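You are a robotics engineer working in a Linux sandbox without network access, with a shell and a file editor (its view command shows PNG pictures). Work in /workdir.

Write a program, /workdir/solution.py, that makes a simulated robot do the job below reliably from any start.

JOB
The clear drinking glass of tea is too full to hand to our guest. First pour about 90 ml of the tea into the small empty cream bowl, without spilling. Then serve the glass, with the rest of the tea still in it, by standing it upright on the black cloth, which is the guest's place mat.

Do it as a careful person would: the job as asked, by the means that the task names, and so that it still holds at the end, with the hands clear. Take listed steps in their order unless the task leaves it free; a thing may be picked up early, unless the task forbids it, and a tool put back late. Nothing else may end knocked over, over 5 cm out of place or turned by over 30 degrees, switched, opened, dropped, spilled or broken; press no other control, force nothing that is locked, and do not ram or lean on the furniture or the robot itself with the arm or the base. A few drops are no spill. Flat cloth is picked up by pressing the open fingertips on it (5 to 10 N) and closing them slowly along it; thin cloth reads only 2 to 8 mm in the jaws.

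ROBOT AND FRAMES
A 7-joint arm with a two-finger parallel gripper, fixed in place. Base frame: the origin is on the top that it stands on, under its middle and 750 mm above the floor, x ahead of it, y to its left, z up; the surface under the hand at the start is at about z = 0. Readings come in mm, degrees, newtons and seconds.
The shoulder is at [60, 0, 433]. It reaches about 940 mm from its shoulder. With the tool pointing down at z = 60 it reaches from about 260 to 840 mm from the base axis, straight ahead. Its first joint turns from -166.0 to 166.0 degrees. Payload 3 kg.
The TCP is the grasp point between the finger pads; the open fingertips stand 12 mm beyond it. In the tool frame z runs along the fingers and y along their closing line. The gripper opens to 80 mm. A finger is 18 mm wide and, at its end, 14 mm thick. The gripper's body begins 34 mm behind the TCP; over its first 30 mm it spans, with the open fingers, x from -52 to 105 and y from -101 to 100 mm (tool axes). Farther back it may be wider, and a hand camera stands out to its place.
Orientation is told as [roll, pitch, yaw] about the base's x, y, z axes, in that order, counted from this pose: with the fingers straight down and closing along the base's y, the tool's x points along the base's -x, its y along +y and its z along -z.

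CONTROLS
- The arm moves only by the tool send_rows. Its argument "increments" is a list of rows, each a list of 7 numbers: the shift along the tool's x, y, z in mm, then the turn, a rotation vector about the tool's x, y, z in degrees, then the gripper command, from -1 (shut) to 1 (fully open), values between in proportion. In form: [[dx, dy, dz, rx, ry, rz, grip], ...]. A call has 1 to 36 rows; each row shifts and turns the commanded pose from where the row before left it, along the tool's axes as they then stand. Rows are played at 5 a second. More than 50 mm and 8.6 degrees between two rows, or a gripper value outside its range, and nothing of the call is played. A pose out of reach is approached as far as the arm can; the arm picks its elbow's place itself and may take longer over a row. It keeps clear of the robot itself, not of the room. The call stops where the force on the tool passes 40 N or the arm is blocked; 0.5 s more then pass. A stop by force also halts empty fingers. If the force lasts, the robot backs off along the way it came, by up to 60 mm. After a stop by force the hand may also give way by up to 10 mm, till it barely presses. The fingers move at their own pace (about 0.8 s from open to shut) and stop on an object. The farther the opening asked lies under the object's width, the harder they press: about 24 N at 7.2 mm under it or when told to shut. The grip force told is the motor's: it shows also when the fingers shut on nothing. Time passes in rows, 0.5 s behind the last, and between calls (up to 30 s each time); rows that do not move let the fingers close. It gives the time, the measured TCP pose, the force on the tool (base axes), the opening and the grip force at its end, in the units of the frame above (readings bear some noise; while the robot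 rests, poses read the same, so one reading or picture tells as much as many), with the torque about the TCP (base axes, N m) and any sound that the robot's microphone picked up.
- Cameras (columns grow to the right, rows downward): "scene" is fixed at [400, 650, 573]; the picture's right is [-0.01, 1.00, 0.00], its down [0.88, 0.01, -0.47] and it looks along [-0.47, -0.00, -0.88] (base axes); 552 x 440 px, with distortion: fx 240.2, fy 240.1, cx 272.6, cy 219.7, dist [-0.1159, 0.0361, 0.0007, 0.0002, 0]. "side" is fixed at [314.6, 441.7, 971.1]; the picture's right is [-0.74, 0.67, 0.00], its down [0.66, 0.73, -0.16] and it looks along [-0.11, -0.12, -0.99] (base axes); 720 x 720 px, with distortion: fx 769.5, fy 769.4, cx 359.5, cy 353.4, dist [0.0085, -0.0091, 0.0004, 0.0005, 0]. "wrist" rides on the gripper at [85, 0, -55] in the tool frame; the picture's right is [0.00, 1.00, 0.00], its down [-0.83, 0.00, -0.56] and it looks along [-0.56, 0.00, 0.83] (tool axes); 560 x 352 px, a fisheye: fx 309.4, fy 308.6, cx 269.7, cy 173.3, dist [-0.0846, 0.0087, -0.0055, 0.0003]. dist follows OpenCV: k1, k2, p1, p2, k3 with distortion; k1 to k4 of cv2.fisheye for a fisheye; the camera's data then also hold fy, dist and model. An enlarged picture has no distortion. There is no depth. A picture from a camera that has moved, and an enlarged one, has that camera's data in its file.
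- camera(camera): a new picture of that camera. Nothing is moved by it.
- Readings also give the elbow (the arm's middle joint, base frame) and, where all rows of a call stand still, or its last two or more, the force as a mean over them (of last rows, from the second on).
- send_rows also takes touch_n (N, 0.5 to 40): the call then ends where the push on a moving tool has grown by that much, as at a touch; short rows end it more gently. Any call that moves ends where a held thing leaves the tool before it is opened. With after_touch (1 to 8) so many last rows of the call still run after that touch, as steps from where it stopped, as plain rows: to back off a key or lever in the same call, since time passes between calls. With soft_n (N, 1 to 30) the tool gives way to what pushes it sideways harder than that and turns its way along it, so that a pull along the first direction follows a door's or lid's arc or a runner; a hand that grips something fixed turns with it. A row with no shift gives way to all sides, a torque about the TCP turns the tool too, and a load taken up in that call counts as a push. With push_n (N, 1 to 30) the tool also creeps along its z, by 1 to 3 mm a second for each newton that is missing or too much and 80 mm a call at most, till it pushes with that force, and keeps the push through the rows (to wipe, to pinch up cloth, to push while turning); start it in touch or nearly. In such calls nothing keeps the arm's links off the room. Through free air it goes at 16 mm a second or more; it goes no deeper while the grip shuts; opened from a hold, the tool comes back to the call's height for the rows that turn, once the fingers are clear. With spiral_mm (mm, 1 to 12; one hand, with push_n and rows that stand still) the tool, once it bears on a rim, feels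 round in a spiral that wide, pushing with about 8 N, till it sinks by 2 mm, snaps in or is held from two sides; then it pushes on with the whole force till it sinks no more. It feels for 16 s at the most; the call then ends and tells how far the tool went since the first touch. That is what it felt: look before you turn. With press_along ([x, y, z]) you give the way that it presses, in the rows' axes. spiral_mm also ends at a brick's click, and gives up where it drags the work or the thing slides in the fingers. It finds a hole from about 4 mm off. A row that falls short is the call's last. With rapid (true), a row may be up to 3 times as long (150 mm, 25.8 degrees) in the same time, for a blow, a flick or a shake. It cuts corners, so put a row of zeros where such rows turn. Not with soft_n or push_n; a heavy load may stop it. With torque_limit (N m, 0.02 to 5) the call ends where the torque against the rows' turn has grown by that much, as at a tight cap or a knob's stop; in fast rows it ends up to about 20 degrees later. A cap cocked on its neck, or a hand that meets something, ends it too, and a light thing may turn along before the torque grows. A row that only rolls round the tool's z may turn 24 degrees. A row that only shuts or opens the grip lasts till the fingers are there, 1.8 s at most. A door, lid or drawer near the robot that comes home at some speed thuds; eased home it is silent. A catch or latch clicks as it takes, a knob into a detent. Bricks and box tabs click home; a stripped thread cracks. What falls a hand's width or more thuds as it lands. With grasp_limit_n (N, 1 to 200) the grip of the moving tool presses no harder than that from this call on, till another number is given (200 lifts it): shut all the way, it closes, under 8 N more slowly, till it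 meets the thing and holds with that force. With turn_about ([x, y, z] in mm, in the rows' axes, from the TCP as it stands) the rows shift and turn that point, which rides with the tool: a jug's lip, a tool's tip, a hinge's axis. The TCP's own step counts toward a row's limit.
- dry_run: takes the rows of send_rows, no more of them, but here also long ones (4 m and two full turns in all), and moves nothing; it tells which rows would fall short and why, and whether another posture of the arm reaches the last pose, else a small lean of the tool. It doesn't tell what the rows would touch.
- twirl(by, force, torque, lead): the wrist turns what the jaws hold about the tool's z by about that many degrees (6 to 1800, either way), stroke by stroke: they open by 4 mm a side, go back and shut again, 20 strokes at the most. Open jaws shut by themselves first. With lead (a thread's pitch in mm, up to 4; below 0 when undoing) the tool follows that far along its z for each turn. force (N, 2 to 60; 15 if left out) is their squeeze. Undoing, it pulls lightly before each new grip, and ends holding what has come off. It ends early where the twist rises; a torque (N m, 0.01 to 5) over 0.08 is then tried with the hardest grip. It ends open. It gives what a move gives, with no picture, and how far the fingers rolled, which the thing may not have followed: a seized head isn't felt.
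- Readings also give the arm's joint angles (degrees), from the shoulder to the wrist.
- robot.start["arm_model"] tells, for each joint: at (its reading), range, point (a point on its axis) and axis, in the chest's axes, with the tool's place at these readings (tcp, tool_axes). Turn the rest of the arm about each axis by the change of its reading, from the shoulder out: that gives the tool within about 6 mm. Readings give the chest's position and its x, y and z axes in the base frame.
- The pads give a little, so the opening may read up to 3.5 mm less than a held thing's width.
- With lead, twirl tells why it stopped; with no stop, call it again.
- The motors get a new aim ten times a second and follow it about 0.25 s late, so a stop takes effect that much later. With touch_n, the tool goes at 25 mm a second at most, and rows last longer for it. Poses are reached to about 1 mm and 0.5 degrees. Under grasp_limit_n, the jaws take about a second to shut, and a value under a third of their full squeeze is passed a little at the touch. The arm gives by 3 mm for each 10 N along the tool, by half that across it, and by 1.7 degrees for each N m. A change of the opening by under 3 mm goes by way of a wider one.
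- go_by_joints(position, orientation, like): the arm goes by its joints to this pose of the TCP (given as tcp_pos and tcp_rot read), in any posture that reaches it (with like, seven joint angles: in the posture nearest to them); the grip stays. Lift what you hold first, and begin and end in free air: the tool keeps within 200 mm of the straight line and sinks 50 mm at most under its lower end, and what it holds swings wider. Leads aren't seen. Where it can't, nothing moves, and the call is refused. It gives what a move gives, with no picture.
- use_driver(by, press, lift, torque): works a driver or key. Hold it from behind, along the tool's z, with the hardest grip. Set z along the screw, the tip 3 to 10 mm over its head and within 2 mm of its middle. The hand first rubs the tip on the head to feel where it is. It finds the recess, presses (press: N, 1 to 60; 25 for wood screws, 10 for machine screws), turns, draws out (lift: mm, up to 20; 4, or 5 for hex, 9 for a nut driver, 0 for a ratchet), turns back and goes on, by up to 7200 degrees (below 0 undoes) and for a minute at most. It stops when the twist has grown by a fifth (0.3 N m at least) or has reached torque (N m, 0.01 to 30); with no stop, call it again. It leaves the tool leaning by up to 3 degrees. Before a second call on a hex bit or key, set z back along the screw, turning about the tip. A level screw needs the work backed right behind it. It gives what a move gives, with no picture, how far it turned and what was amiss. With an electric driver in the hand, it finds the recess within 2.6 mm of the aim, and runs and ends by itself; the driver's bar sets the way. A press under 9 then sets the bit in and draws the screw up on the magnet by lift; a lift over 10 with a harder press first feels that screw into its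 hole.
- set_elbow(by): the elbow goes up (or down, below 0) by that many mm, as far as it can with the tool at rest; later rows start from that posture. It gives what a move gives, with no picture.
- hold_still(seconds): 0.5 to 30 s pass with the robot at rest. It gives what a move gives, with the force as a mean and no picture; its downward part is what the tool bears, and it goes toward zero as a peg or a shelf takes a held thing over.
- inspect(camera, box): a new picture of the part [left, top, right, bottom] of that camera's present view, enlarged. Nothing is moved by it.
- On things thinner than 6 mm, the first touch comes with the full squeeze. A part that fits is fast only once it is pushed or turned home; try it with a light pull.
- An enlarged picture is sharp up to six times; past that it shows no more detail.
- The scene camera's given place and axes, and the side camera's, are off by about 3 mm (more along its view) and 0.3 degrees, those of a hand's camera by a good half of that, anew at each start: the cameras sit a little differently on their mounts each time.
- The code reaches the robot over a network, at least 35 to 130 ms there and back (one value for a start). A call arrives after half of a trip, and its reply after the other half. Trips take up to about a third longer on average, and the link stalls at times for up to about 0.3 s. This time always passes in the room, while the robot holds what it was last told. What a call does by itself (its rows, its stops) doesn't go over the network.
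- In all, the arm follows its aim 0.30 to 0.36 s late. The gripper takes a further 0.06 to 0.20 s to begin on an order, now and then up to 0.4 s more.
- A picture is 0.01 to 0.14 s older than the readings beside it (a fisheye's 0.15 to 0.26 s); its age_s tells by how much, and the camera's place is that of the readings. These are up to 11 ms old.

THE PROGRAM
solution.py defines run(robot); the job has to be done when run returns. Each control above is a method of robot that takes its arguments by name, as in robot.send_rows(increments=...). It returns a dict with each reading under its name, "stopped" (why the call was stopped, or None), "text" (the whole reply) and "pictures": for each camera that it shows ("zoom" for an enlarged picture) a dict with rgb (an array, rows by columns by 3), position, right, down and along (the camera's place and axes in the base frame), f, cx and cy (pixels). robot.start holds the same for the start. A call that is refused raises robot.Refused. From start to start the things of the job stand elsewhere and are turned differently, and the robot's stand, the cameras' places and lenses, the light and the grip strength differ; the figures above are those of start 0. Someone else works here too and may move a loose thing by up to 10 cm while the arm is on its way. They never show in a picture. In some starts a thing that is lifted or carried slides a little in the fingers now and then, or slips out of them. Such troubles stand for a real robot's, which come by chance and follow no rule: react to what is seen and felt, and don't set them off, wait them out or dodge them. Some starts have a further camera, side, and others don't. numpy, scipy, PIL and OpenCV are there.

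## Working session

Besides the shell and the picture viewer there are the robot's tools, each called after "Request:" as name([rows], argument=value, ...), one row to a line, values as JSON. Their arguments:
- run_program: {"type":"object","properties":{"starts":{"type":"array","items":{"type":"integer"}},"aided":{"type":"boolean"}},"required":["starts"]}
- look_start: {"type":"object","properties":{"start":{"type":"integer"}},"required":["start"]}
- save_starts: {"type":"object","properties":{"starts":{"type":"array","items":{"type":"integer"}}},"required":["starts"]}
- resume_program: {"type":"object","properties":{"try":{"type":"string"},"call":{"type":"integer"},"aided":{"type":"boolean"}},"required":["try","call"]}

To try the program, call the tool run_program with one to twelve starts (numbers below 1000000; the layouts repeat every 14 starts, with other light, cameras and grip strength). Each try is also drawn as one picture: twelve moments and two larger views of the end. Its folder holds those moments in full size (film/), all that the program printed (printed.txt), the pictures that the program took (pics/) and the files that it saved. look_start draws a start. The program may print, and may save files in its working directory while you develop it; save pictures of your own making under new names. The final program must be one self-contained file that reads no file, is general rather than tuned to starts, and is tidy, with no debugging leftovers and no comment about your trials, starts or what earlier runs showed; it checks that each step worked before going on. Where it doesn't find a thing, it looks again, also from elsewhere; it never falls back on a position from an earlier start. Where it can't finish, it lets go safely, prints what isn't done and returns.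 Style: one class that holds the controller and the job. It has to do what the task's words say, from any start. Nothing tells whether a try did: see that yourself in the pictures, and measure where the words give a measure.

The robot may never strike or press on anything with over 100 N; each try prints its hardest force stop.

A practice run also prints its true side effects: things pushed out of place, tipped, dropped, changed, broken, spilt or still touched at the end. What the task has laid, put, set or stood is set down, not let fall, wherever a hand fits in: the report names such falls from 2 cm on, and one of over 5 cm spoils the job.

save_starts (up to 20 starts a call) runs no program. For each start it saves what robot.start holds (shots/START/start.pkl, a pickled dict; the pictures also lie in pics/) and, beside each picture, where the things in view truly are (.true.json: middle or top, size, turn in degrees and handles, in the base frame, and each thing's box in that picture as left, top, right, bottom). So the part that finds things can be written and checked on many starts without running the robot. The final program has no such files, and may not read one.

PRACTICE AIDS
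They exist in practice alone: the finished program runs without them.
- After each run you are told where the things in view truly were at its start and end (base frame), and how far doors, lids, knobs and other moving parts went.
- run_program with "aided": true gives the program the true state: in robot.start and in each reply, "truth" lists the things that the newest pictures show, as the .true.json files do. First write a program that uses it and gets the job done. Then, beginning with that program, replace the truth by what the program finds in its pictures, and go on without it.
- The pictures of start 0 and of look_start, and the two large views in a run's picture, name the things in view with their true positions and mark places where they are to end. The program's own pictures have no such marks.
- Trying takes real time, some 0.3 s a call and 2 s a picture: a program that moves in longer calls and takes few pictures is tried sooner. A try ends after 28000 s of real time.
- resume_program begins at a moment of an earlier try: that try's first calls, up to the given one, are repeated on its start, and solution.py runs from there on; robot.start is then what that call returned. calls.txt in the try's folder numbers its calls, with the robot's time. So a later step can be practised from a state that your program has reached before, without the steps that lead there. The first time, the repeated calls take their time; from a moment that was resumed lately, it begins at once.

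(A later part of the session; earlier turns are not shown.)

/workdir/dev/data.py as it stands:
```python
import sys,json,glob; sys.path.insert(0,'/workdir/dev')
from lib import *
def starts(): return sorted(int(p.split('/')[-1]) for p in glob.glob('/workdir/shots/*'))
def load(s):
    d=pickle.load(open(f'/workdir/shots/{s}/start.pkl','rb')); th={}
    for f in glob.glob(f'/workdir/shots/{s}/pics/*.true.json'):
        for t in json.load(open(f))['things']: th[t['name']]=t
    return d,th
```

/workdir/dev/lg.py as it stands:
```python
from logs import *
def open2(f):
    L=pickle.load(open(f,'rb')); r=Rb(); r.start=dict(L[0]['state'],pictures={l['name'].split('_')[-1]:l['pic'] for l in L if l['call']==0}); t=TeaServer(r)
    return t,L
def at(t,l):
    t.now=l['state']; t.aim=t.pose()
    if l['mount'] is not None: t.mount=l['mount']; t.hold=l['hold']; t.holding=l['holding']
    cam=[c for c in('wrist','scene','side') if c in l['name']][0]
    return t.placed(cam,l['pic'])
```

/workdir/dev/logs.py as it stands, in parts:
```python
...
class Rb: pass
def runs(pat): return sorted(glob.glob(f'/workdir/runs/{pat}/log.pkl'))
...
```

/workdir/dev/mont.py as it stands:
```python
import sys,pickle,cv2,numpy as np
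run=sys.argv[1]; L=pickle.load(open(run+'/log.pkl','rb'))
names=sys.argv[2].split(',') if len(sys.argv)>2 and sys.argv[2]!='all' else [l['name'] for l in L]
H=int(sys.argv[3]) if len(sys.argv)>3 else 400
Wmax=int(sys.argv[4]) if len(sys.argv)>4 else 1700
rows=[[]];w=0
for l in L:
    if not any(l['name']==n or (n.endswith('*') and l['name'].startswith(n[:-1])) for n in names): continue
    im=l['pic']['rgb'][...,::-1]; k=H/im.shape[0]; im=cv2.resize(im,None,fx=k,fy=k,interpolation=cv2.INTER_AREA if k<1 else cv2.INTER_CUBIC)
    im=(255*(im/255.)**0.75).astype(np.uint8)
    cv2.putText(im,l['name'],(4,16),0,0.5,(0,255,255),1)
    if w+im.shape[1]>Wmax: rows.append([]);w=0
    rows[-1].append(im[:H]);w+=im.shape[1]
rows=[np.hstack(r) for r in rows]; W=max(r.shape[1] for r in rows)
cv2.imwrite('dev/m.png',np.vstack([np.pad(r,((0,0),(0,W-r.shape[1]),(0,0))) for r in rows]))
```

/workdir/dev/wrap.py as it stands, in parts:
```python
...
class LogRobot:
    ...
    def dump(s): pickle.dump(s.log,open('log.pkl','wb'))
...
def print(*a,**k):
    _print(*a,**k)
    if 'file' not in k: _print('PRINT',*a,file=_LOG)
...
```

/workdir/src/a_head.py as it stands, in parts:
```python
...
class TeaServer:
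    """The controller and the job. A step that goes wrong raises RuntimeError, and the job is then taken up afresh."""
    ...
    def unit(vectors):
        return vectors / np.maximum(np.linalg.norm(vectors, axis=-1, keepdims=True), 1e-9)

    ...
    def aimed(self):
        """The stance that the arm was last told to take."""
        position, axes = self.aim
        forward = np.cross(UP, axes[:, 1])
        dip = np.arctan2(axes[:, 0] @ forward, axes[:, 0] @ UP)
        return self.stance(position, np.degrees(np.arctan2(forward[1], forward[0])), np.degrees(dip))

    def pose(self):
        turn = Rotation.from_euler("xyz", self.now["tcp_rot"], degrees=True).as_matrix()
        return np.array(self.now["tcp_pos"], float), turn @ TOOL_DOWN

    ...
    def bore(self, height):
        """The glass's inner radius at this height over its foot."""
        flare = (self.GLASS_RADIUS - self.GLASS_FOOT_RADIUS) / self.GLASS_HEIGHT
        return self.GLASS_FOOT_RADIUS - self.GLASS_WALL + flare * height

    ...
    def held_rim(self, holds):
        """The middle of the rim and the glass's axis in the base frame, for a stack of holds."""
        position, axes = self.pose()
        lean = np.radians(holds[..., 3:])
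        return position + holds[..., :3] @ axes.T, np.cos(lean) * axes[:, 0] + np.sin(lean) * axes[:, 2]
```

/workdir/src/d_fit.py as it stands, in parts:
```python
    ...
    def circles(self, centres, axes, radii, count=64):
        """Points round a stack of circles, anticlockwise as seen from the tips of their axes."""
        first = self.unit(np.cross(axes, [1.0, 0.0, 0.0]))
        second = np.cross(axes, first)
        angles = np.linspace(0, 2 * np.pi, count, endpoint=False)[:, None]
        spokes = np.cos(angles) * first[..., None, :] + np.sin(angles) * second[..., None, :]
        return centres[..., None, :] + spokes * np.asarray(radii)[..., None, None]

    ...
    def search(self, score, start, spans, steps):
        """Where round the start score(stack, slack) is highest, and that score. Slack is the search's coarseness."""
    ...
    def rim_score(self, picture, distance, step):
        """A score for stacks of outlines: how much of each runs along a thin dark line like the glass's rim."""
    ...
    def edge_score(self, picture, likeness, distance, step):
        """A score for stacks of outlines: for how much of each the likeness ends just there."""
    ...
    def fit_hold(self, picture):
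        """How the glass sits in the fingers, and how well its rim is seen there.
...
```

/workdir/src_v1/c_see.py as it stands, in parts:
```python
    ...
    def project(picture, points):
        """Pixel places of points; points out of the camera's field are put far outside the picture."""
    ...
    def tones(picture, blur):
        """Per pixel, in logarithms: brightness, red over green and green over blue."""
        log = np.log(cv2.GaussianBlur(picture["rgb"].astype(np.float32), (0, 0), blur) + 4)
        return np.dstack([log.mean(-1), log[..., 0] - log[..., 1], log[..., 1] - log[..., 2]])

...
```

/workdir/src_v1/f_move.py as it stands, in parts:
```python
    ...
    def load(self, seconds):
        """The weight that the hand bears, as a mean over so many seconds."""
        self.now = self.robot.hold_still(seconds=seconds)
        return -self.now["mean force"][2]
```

View /workdir/runs/015_start13/film.png

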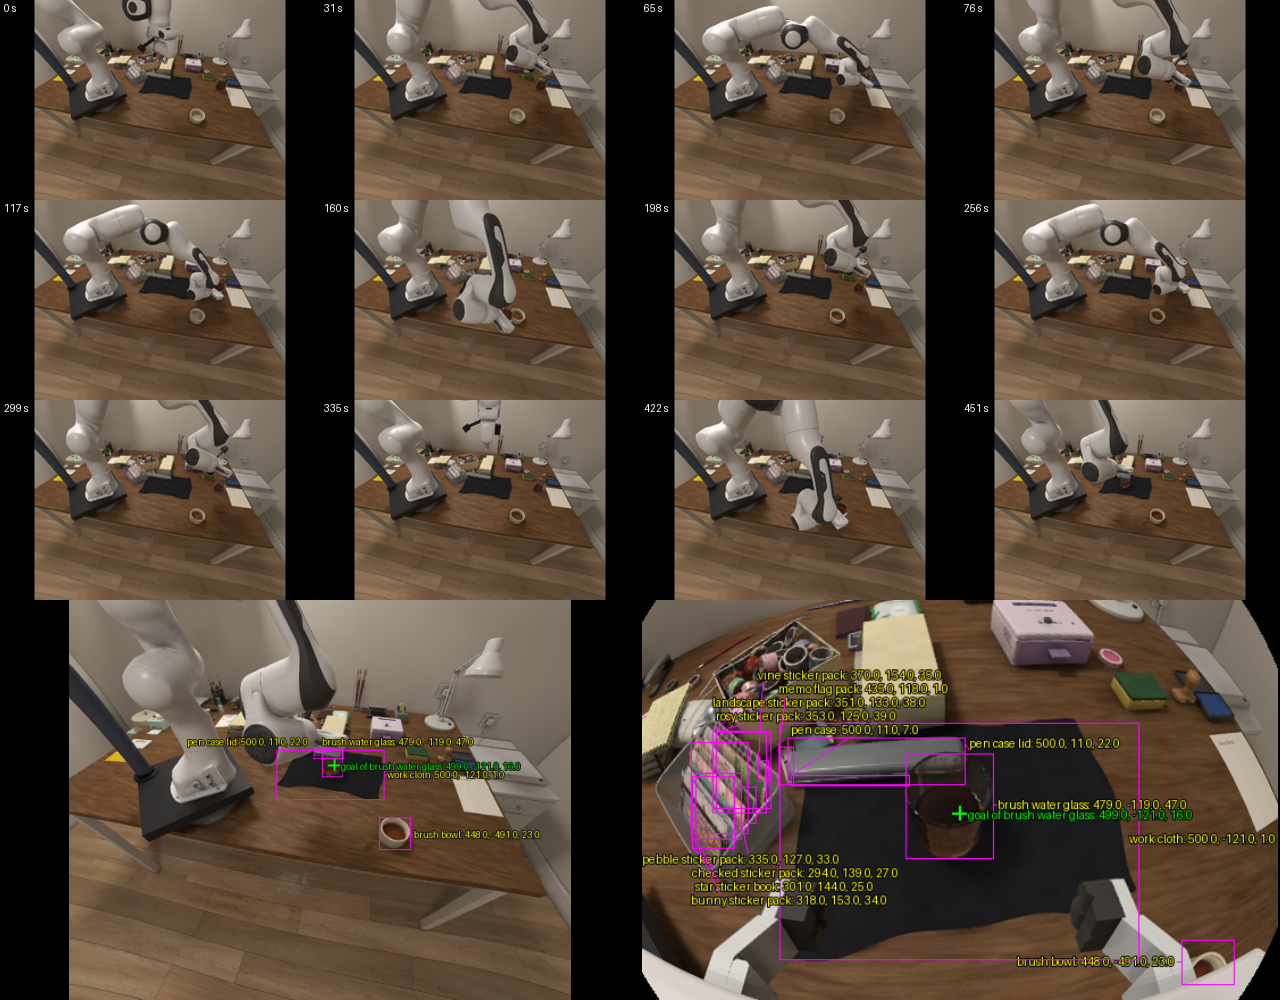

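```bash
cd /workdir; cat > dev/st.py <<'E'
import sys,glob,re,numpy as np
G={};B={};H=[]
for f in sorted(sum([glob.glob(f'/workdir/runs/{p}*/log.txt') for p in sys.argv[1:]],[])):
    L=open(f).read().split('\n'); z=None; k=0; lastcall=''
    for l in L:
        if l.startswith('['):
            m=re.search(r'\[(-?[\d.]+), (-?[\d.]+), (-?[\d.]+)\] q',l); z=float(m[3]); lastcall=l
        m=re.search(r'fit_glass -> \(\[.*?\], (.*?)\)(?:\s+err \[(.*?), (.*?)\])?',l)
        if m and z is not None:
            key='z%d'%(400 if z>380 else 260 if z>250 else 140 if z>130 else 47)
            if key=='z47': key+='_a' if 'send_1' in lastcall else '_b'
            if key=='z260' and 'go_by' not in lastcall: key='after'
            G.setdefault(key,[]).append((float(m[1]),np.hypot(float(m[2] or 0),float(m[3] or 0))))
        m=re.search(r'fit_bowl -> \(\[.*?\], (.*?)\)(?:\s+err \[(.*?), (.*?)\])?',l)
        if m and z is not None and z<200:
            key='P2' if re.search(r'send_\d\d',lastcall) else 'P3'
            B.setdefault(key,[]).append((float(m[1]),np.hypot(float(m[2] or 0),float(m[3] or 0))))
        m=re.search(r'fit_hold -> \(\[(.*?)\], (.*?)\) +err \[(.*?)\] tilt (\S+) true (\S+)',l)
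        if m: H.append([float(x) for x in m[1].split(',')]+[float(m[2])]+[float(x) for x in m[3].split(',')]+[float(m[4]),float(m[5])])
for D in(G,B):
    for k,v in D.items():
        v=np.array(v); print(k,len(v),'q',np.sort(v[:,0])[:6],'err',np.round(np.sort(v[:,1])[-5:],1))
H=np.array(H)
if len(H):
    print('hold q',np.sort(H[:,4])[:8],'err mean',H[:,5:8].mean(0).round(2),'sd',H[:,5:8].std(0).round(2))
    T=H[H[:,9]>15]; print('tilt est-true',np.round(T[:,8]-T[:,9],1),(T[:,8]-T[:,9]).mean())
E
python dev/st.py 015; python dev/mont.py runs/015_start146 '23_*,25_*,28_*,30_*,35_*,41_*' 352; grep -n -e fit_hold runs/015_start146/log.txt
```

```text
z400 12 q [0.38 0.39 0.46 0.46 0.47 0.48] err [4.1 4.2 4.8 7.1 9.5]
z260 11 q [0.7  0.74 0.75 0.76 0.77 0.77] err [0.8 1.1 1.3 1.6 1.6]
z140 11 q [0.62 0.63 0.65 0.67 0.71 0.71] err [0.8 0.9 0.9 1.1 1.1]
z47_a 11 q [0.44 0.51 0.52 0.53 0.53 0.54] err [0.4 0.4 0.4 0.5 0.6]
z47_b 11 q [0.5  0.57 0.6  0.62 0.63 0.63] err [1.1 1.1 1.3 1.4 1.4]
after 11 q [0.38 0.4  0.45 0.45 0.45 0.46] err [3.5 4.  4.  4.2 4.3]
P2 7 q [0.99 0.99 0.99 1.   1.   1.  ] err [1.  1.1 1.1 1.3 2. ]
P3 8 q [0.87 0.93 0.99 0.99 1.   1.  ] err [1.  1.4 1.6 1.7 9.6]
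hold q [0.67 0.67 0.68 0.7  0.7  0.7  0.72 0.75] err mean [ 0.84  0.31 -0.07] sd [0.43 0.55 0.65]
tilt est-true [ 0.4 -0.5  2.3  0.6 -0.9 -0.5  2.3  0.2  2.  -0.7 -0.8 -0.9  1.1  0.9] 0.3928571428571431
20:    #23 fit_hold -> ([43.2, 0.3, -3.7, -19.3], 0.68)  err [0.7, 0.7, 1.6] tilt 5.2 true 0
23:    #25 fit_hold -> ([44.5, 0.6, -1.6, -14.3], 0.84)  err [1.2, 0.8, 0.2] tilt 4.9 true 5
30:    #28 fit_hold -> ([44.1, 0.4, -2.7, -15.5], 0.91)  err [0.8, 0.2, -0.4] tilt 27.2 true 28
33:    #30 fit_hold -> ([44.3, 0.2, -1.9, -14.6], 0.95)  err [0.8, -0.5, 0.4] tilt 29.1 true 30
40:    #35 fit_hold -> ([44.3, 0.5, -1.0, -13.9], 0.70)  err [0.4, 0.4, 0.9] tilt 0.8 true 1
48:    #41 fit_hold -> ([44.6, 0.9, -0.4, -12.9], 0.85)  err [0.2, 0.3, -0.1] tilt 1.3 true 0
50:    #43 fit_hold -> ([44.1, -0.1, 0.7, -13.4], 0.70)  err [0.4, -0.5, 1.9] tilt 0.4 true 1
```

View /workdir/dev/m.png

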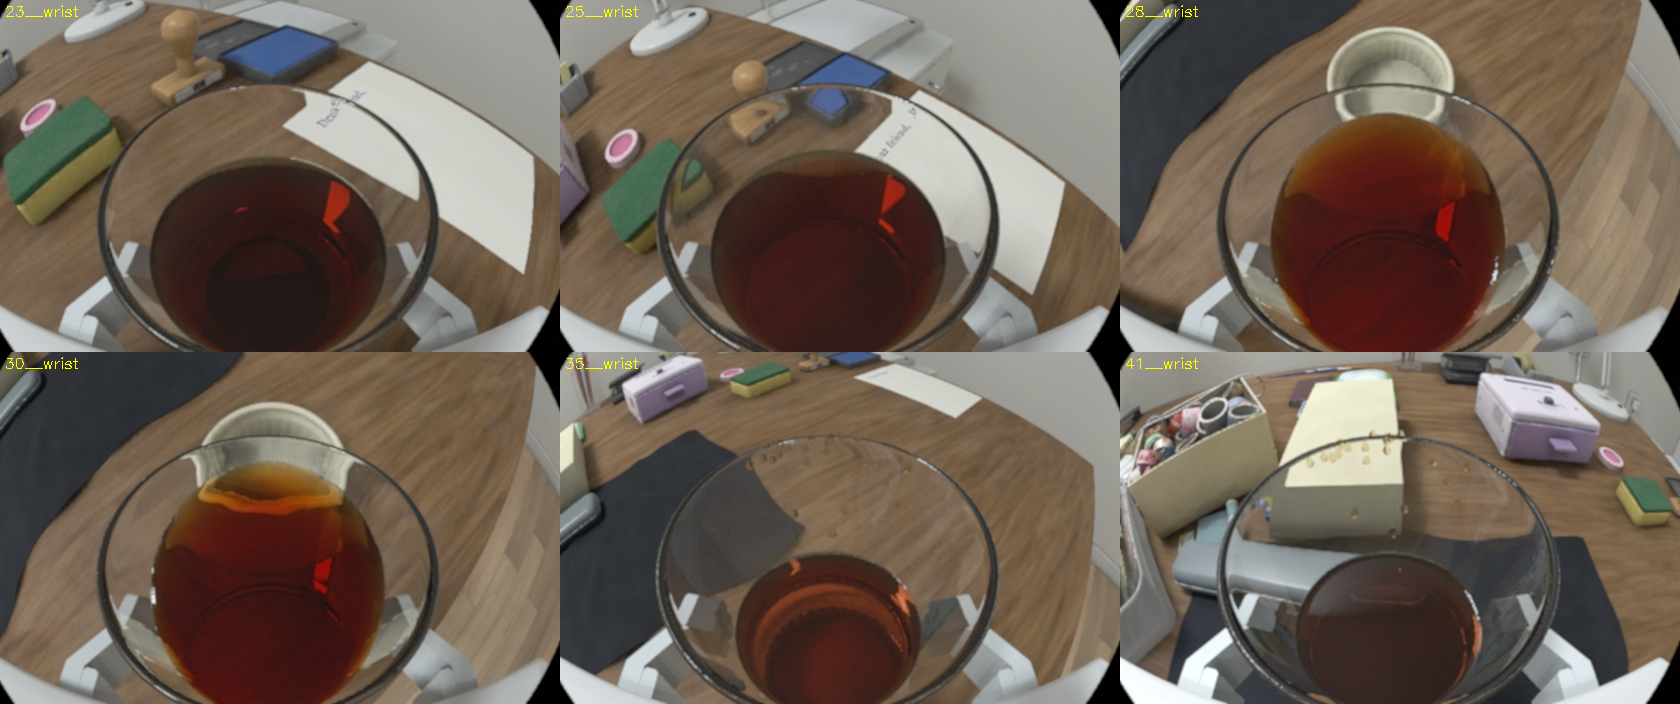

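```bash
cd /workdir; cat dev/logs.py; cat > dev/t_h6.py <<'E'
import sys; sys.path.insert(0,'dev')
from lg import *
t,L=open2('runs/015_start146/log.pkl')
l=[l for l in L if l['name']=='23__wrist'][0]; print(l['truth']['brush water glass'])
ims=[]
for nm in('23__wrist','28__wrist','30__wrist','43__wrist'):
    l=[l for l in L if l['name']==nm][0]; p=at(t,l); t.holding=True
    h,q=t.fit_hold(p); print(h,q)
    im=cv2.resize((255*(p['rgb'][...,::-1]/255.)**0.7).astype(np.uint8),None,fx=2,fy=2,interpolation=cv2.INTER_CUBIC)
    h=h-[0,0,0,t.BEAD_SKEW]
    ring=t.circles(*t.held_rim(h),t.GLASS_RIM_RADIUS); tangent=np.roll(ring,-1,-2)-np.roll(ring,1,-2); bead=t.unit(np.cross(tangent,p['position']-ring))
    for u,v in t.project(p,ring+bead): cv2.circle(im,(int(2*u+.5),int(2*v+.5)),1,(0,255,0),-1)
    ims.append(im[120:,150:950])
cv2.imwrite('dev/m.png',np.vstack([np.hstack(ims[:2]),np.hstack(ims[2:])]))
E
python dev/t_h6.py
```

```text
from data import *
exec(''.join(open(f).read() for f in sorted(glob.glob('/workdir/src/[a-g]*.py'))))
np.set_printoptions(precision=1,suppress=True,linewidth=200)
class Rb: pass
def runs(pat): return sorted(glob.glob(f'/workdir/runs/{pat}/log.pkl'))
def open_run(f):
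    L=pickle.load(open(f,'rb')); r=Rb(); r.start=dict(L[0]['state'],pictures={'wrist':0,'scene':0}); t=TeaServer(r)
    for l in L: l['pic']['riding']='wrist' in l['name']
    return t,L
def G(l): return np.array(l['truth']['brush water glass']['centre'],float)
def B(l): return np.array(l['truth']['brush bowl']['centre'],float)
def calibrate(t,L):
    l=[l for l in L if l['name']=='S2_wrist'][0]; t.now=l['state']; m,q=t.fit_mount(l['pic'])
    for l in L:
        if l['pic']['riding'] or l['name'] in('inhand_zoom','fingers_zoom'):
            t.now=l['state']; pos,ax=t.pose(); l['pic0']=l['pic']; l['pic']=dict(l['pic'],position=pos+ax@m,riding=True)
    return m,q
{'name': 'brush water glass', 'centre': [337.0, 774.0, 46.0], 'size': [80.0, 78.0, 92.0], 'yaw': 161.0, 'tilt': 0, 'foot_top_z': [0.0, 92.0]}
[ 43.2   0.3  -3.7 -19.3] 0.6832248
[ 44.1   0.5  -2.7 -15.5] 0.9088938
[ 44.3   0.2  -1.9 -14.6] 0.9474323
[ 44.1  -0.1   0.7 -13.4] 0.7000456
```

View /workdir/dev/m.png

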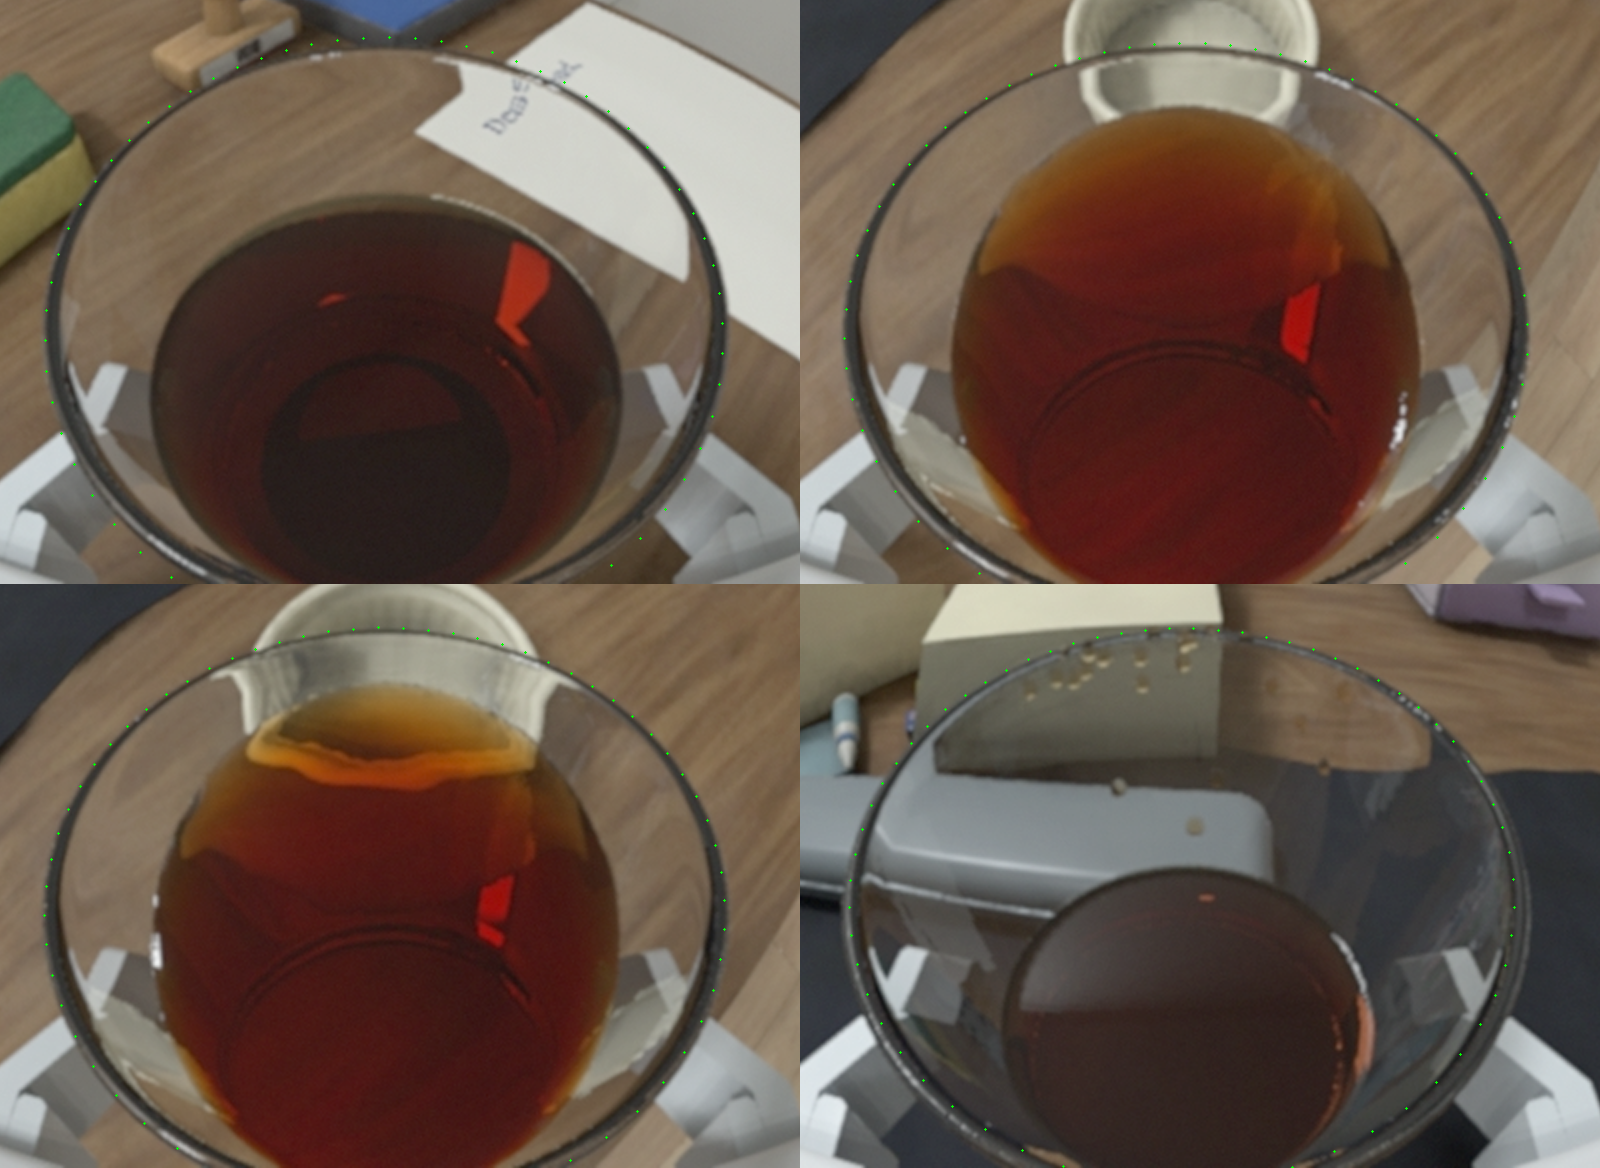

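```bash
cd /workdir; cat > dev/t_h7.py <<'E'
import sys,os; sys.path.insert(0,'dev')
from lg import *
import re
def collect(pats):
    out=[]
    for f in sum([runs(p+'*') for p in pats],[]):
        t,L=open2(f); txt=open(f.replace('log.pkl','log.txt')).read()
        lev={int(a):float(b) for a,b in re.findall(r'#(\d+) fit_level -> \((.*?),',txt)}
        for a,b in re.findall(r'#(\d+) fit_hold -> \(\[(.*?)\]',txt):
            l=[l for l in L if l['call']==int(a)][0]
            g=l['truth'].get('brush water glass')
            level=lev[max(k for k in lev if k<=int(a))]
            out.append((f.split('/')[-2],t,l,np.array([float(x) for x in b.split(',')]),g,level))
    return out
if __name__=='__main__':
    D=collect(['015'])
    pickle.dump([(n,t.robot.start,l,h,g,lv) for n,t,l,h,g,lv in D],open('dev/holds2.pkl','wb')); print(len(D))
E
python dev/t_h7.py
cat > dev/t_h8.py <<'E'
import sys,os; sys.path.insert(0,'dev')
from lg import *
D=pickle.load(open('dev/holds2.pkl','rb'))
def variant(self,picture,hold,arc,w_in,w_line,w_tea,level):
    light,red,green=np.moveaxis(self.tones(picture,0.3),-1,0)
    outer=self.edge_score(picture,-light,280.0,0.5)
    line=self.rim_score(picture,90.0,0.5)
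    l2,r2,g2=np.moveaxis(self.tones(picture,0.6),-1,0)
    tea=self.edge_score(picture,r2+g2-0.5*l2,120.0,0.5)
    spokes=self.circles(np.zeros(3),self.pose()[1][:,0],1.0); onward=spokes@self.pose()[1][:,2]
    def fine(holds,slack):
        mid,axis=self.held_rim(holds)
        ring=self.circles(mid,axis,self.GLASS_RIM_RADIUS)
        tangent=np.roll(ring,-1,-2)-np.roll(ring,1,-2)
        bead=self.BEAD_RADIUS*self.unit(np.cross(tangent,picture['position']-ring))
        s=np.tanh(outer(ring+bead,slack)/0.2)[:,onward>arc].mean(-1)
        if w_in: s=s-w_in*np.tanh(outer(ring-bead,slack)/0.2)[:,onward>arc].mean(-1)
        if w_line: s=s+w_line*line(ring,slack)
        if w_tea:
            sp=self.circles(np.zeros_like(mid),axis,np.ones(len(mid)))
            rise=-sp[...,2]/axis[:,2:]; r=self.bore(level+rise*self.bore(level))
            o=mid[:,None]+(level+rise*r-self.GLASS_RIM_HEIGHT)[...,None]*axis[:,None]+sp*r[...,None]
            s=s+w_tea*np.tanh(tea(o,slack)/0.3)[:,onward>0.2].mean(-1)
        return s
    return self.search(fine,hold,(3,0.5,3,6),(0.5,0.5,0.5,1))
V=eval(sys.argv[1]); sel=sys.argv[2]
res={v:[] for v in V}
for n,start,l,h,g,lv in D:
    if (g['tilt']>15)!=(sel=='t'): continue
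    r=Rb(); r.start=start; t=TeaServer(r); p=at(t,l)
    row=[]
    for v in V:
        hh,q=variant(t,p,h-[0,0,0,1.1],*v,lv)
        dip=t.aimed()[4]; est=dip+hh[3]
        e=est-g['tilt'] if sel=='t' else min(est-g['tilt'],est+g['tilt'],key=lambda x:abs(x+1))
        res[v].append(e); row.append(f'{e:5.1f}({q:.2f})')
    print(n[4:],l['call'],g['tilt'],*row,flush=True)
for v in V: print(v,np.mean(res[v]).round(2),np.std(res[v]).round(2))
E
(python dev/t_h8.py "[(-0.6,0,0,0),(-0.75,0,0,0),(-0.85,0,0,0),(-0.85,1,0,0)]" t > dev/p1.txt &  python dev/t_h8.py "[(-0.85,0,1,0),(-0.6,0,0,1),(-0.85,0,0,1),(-0.85,1,0,1)]" t > dev/p2.txt; wait); cat dev/p1.txt dev/p2.txt
```

```text
58
start104 28 27  -0.7(0.95)  -0.4(0.95)   0.5(0.94)   0.4(1.49)
start104 30 28  -1.8(0.94)  -1.3(0.94)  -0.4(0.94)  -2.6(1.50)
start13 59 28   1.2(0.95)   0.5(0.95)   0.5(0.95)   0.4(1.38)
start13 61 26  -0.1(0.92)  -0.2(0.92)  -0.2(0.92)  -1.6(1.34)
start13 168 29  -2.1(0.89)  -1.5(0.88)   0.8(0.87)  -1.3(1.43)
start13 170 29  -1.6(0.96)   0.7(0.95)   0.7(0.95)   1.1(1.38)
start140 28 27   0.8(0.98)   1.2(0.98)   1.3(0.98)   0.9(1.59)
start140 30 26  -0.7(0.99)  -1.0(0.99)  -1.1(0.99)  -1.5(1.52)
start144 68 32   0.9(0.94)   1.1(0.94)   0.9(0.94)   1.3(1.49)
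start144 70 27  -1.8(0.98)   0.0(0.98)  -0.1(0.97)  -1.6(1.35)
start146 28 28  -2.0(0.91)  -1.9(0.91)   0.5(0.91)   0.3(1.55)
start146 30 30  -1.9(0.95)  -1.1(0.94)  -1.4(0.94)  -4.6(1.48)
start149 28 28  -0.0(0.96)  -0.1(0.96)  -0.0(0.96)   0.8(1.52)
start149 30 27  -0.2(0.98)  -0.4(0.98)  -0.4(0.98)  -2.0(1.46)
(-0.6, 0, 0, 0) -0.71 1.12
(-0.75, 0, 0, 0) -0.31 0.91
(-0.85, 0, 0, 0) 0.13 0.73
(-0.85, 1, 0, 0) -0.7 1.66
start104 28 27   0.5(1.61)  -0.6(1.94)  -0.3(1.94)   0.4(2.48)
start104 30 28  -0.6(1.56)  -1.5(1.92)  -0.8(1.92)  -2.5(2.49)
start13 59 28  -1.3(1.53)  -1.7(1.93)  -1.9(1.93)  -0.3(2.29)
start13 61 26  -2.2(1.40)  -1.3(1.90)  -2.2(1.89)  -2.2(2.22)
start13 168 29  -1.7(1.44)   0.1(1.65)  -0.0(1.64)  -3.0(2.20)
start13 170 29  -1.6(1.49)  -4.7(1.53)  -5.3(1.49)   1.3(1.80)
start140 28 27   0.9(1.71)   0.4(1.98)   0.5(1.97)   0.6(2.56)
start140 30 26   0.5(1.68)   0.2(1.98)   0.3(1.98)  -1.6(2.51)
start144 68 32   0.1(1.52)  -1.0(1.94)  -0.0(1.92)   0.2(2.40)
start144 70 27  -0.2(1.50)  -1.8(1.96)  -0.3(1.93)  -1.8(2.28)
start146 28 28   0.3(1.63)  -1.9(1.90)  -0.2(1.90)   0.1(2.52)
start146 30 30  -1.4(1.59)  -1.9(1.94)  -1.4(1.93)  -4.5(2.47)
start149 28 28   0.5(1.61)  -0.3(1.94)  -0.3(1.94)   0.4(2.43)
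start149 30 27   0.4(1.59)  -0.4(1.97)  -0.3(1.97)  -2.3(2.43)
(-0.85, 0, 1, 0) -0.42 0.99
(-0.6, 0, 0, 1) -1.16 1.24
(-0.85, 0, 0, 1) -0.87 1.44
(-0.85, 1, 0, 1) -1.07 1.63
```

```bash
cd /workdir; cat > dev/t_h8.py <<'E'
import sys,os; sys.path.insert(0,'dev')
from lg import *
D=pickle.load(open('dev/holds2.pkl','rb'))
def variant(self,picture,hold,arc,sat,dist,rad):
    light,red,green=np.moveaxis(self.tones(picture,0.3),-1,0)
    outer=self.edge_score(picture,-light,dist,0.5)
    spokes=self.circles(np.zeros(3),self.pose()[1][:,0],1.0); onward=spokes@self.pose()[1][:,2]
    def fine(holds,slack):
        mid,axis=self.held_rim(holds)
        ring=self.circles(mid,axis,self.GLASS_RIM_RADIUS)
        tangent=np.roll(ring,-1,-2)-np.roll(ring,1,-2)
        bead=rad*self.unit(np.cross(tangent,picture['position']-ring))
        return np.tanh(outer(ring+bead,slack)/sat)[:,onward>arc].mean(-1)
    return self.search(fine,hold,(3,0.5,3,6),(0.5,0.5,0.5,1))
V=eval(sys.argv[1])
res={v:[[],[],[]] for v in V}
for n,start,l,h,g,lv in D:
    r=Rb(); r.start=start; t=TeaServer(r); p=at(t,l)
    for v in V:
        hh,q=variant(t,p,h-[0,0,0,1.1],*v)
        dip=t.aimed()[4]; est=dip+hh[3]
        e=est-g['tilt'] if g['tilt']>15 else min(est-g['tilt'],est+g['tilt'],key=lambda x:abs(x))
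        rim,ax=t.held_rim(hh)
        res[v][int(g['tilt']>15)].append(e); res[v][2].append([q,*((rim-44.6*ax-np.array(g['centre']))@t.pose()[1])])
for v in V:
    u,tt,q=map(np.array,res[v]); print(v,'tilted %.2f %.2f max %.1f'%(tt.mean(),tt.std(),np.abs(tt).max()),'upright %.2f %.2f'%(u.mean(),u.std()),np.sort(np.abs(u))[-3:],'qmin %.2f'%q[:,0].min(),q[:,1:].mean(0),q[:,1:].std(0))
E
(python dev/t_h8.py "[(-0.85,0.2,280,1),(-0.9,0.2,280,1),(-0.85,0.4,280,1),(-0.9,0.4,280,1)]" > dev/p1.txt &  python dev/t_h8.py "[(-0.85,0.8,280,1),(-0.85,0.3,400,1),(-0.85,0.4,200,1),(-0.85,0.4,280,1.3)]" > dev/p2.txt; wait); cat dev/p1.txt dev/p2.txt
```

```text
(-0.85, 0.2, 280, 1) tilted 0.13 0.73 max 1.4 upright -0.02 0.85 [1.9 2.  2.5] qmin 0.63 [1.1 0.3 0.8] [0.4 0.5 0.6]
(-0.9, 0.2, 280, 1) tilted 0.07 0.76 max 1.5 upright -0.03 0.80 [1.6 1.9 2.5] qmin 0.60 [1.1 0.3 0.8] [0.4 0.5 0.6]
(-0.85, 0.4, 280, 1) tilted 0.03 0.73 max 1.4 upright -0.09 0.74 [1.5 2.  2.2] qmin 0.47 [1.  0.3 0.8] [0.4 0.5 0.7]
(-0.9, 0.4, 280, 1) tilted 0.11 0.64 max 1.3 upright -0.07 0.76 [1.5 1.8 2.4] qmin 0.45 [1.  0.3 0.8] [0.5 0.5 0.7]
(-0.85, 0.8, 280, 1) tilted -0.53 0.90 max 2.1 upright -0.09 0.80 [1.6 1.9 2.3] qmin 0.29 [1.  0.3 0.7] [0.4 0.5 0.7]
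(-0.85, 0.3, 400, 1) tilted -0.13 1.03 max 2.5 upright 0.03 0.71 [1.5 1.9 2.2] qmin 0.50 [1.  0.3 0.7] [0.4 0.5 0.7]
(-0.85, 0.4, 200, 1) tilted 0.09 0.59 max 1.4 upright -0.22 0.87 [2.  2.3 2.3] qmin 0.47 [1.1 0.3 0.9] [0.4 0.5 0.6]
(-0.85, 0.4, 280, 1.3) tilted 0.08 0.79 max 1.5 upright 0.02 0.74 [1.6 1.9 2.3] qmin 0.47 [0.6 0.3 1.1] [0.5 0.5 0.7]
```

```bash
cd /workdir; grep -B3 -A3 'fit_bowl.*err' runs/015*/log.txt | grep 'fit_bowl' | awk '{print}' | cut -c1-130 | grep -v -e '#5 ' -e '#11 ' | head -50; cat dev/sub.py
```

```text
runs/015_start104/log.txt:    #28 fit_bowl -> ([299.6, 394.0], 0.99)  err [-0.4, 1.0]
runs/015_start104/log.txt:    #30 fit_bowl -> ([300.2, 394.6], 0.99)  err [0.2, 1.6]
runs/015_start13/log.txt:    #36 fit_bowl -> ([445.0, -495.5], 0.99)  err [-3.0, -4.5]
runs/015_start13/log.txt:    #42 fit_bowl -> ([447.1, -489.7], 1.00)  err [-0.9, 1.3]
runs/015_start13/log.txt:    #59 fit_bowl -> ([448.8, -491.0], 1.00)  err [0.8, 0.0]
runs/015_start13/log.txt:    #61 fit_bowl -> ([448.7, -490.4], 0.87)  err [0.7, 0.6]
runs/015_start13/log.txt:    #82 fit_bowl -> ([445.0, -495.4], 0.99)  err [-3.0, -4.4]
runs/015_start13/log.txt:    #88 fit_bowl -> ([447.2, -489.7], 1.00)  err [-0.8, 1.3]
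runs/015_start13/log.txt:    #117 fit_bowl -> ([445.0, -495.4], 0.99)  err [-3.0, -4.4]
runs/015_start13/log.txt:    #123 fit_bowl -> ([447.2, -489.7], 1.00)  err [-0.8, 1.3]
runs/015_start13/log.txt:    #145 fit_bowl -> ([445.0, -495.4], 0.99)  err [-3.0, -4.4]
runs/015_start13/log.txt:    #151 fit_bowl -> ([447.2, -489.7], 1.00)  err [-0.8, 1.3]
runs/015_start13/log.txt:    #168 fit_bowl -> ([449.3, -491.0], 1.00)  err [1.3, -0.0]
runs/015_start13/log.txt:    #170 fit_bowl -> ([448.9, -491.4], 1.00)  err [0.9, -0.4]
runs/015_start140/log.txt:    #28 fit_bowl -> ([353.3, 350.4], 1.00)  err [-0.7, 0.4]
runs/015_start140/log.txt:    #30 fit_bowl -> ([353.9, 350.4], 1.00)  err [-0.1, 0.4]
runs/015_start144/log.txt:    #31 fit_bowl -> ([257.5, 390.5], 0.93)  err [1.5, -9.5]
runs/015_start144/log.txt:    #37 fit_bowl -> ([255.4, 402.1], 0.99)  err [-0.6, 2.1]
runs/015_start144/log.txt:    #45 fit_bowl -> ([255.4, 402.1], 0.99)  err [-0.6, 2.1]
runs/015_start144/log.txt:    #51 fit_bowl -> ([255.4, 402.1], 0.99)  err [-0.6, 2.1]
runs/015_start144/log.txt:    #68 fit_bowl -> ([255.9, 401.0], 1.00)  err [-0.1, 1.0]
runs/015_start144/log.txt:    #70 fit_bowl -> ([256.0, 400.9], 1.00)  err [-0.0, 0.9]
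runs/015_start146/log.txt:    #28 fit_bowl -> ([299.3, 394.9], 0.99)  err [-0.7, 1.9]
runs/015_start146/log.txt:    #30 fit_bowl -> ([299.5, 394.6], 0.99)  err [-0.5, 1.6]
runs/015_start149/log.txt:    #28 fit_bowl -> ([393.9, 415.8], 0.99)  err [-1.1, -0.2]
runs/015_start149/log.txt:    #30 fit_bowl -> ([393.6, 415.9], 1.00)  err [-1.4, -0.1]
def sub(f,a,b):
    f='/workdir/src/'+f; s=open(f).read(); assert s.count(a)==1,(f,s.count(a),a); open(f,'w').write(s.replace(a,b))
```

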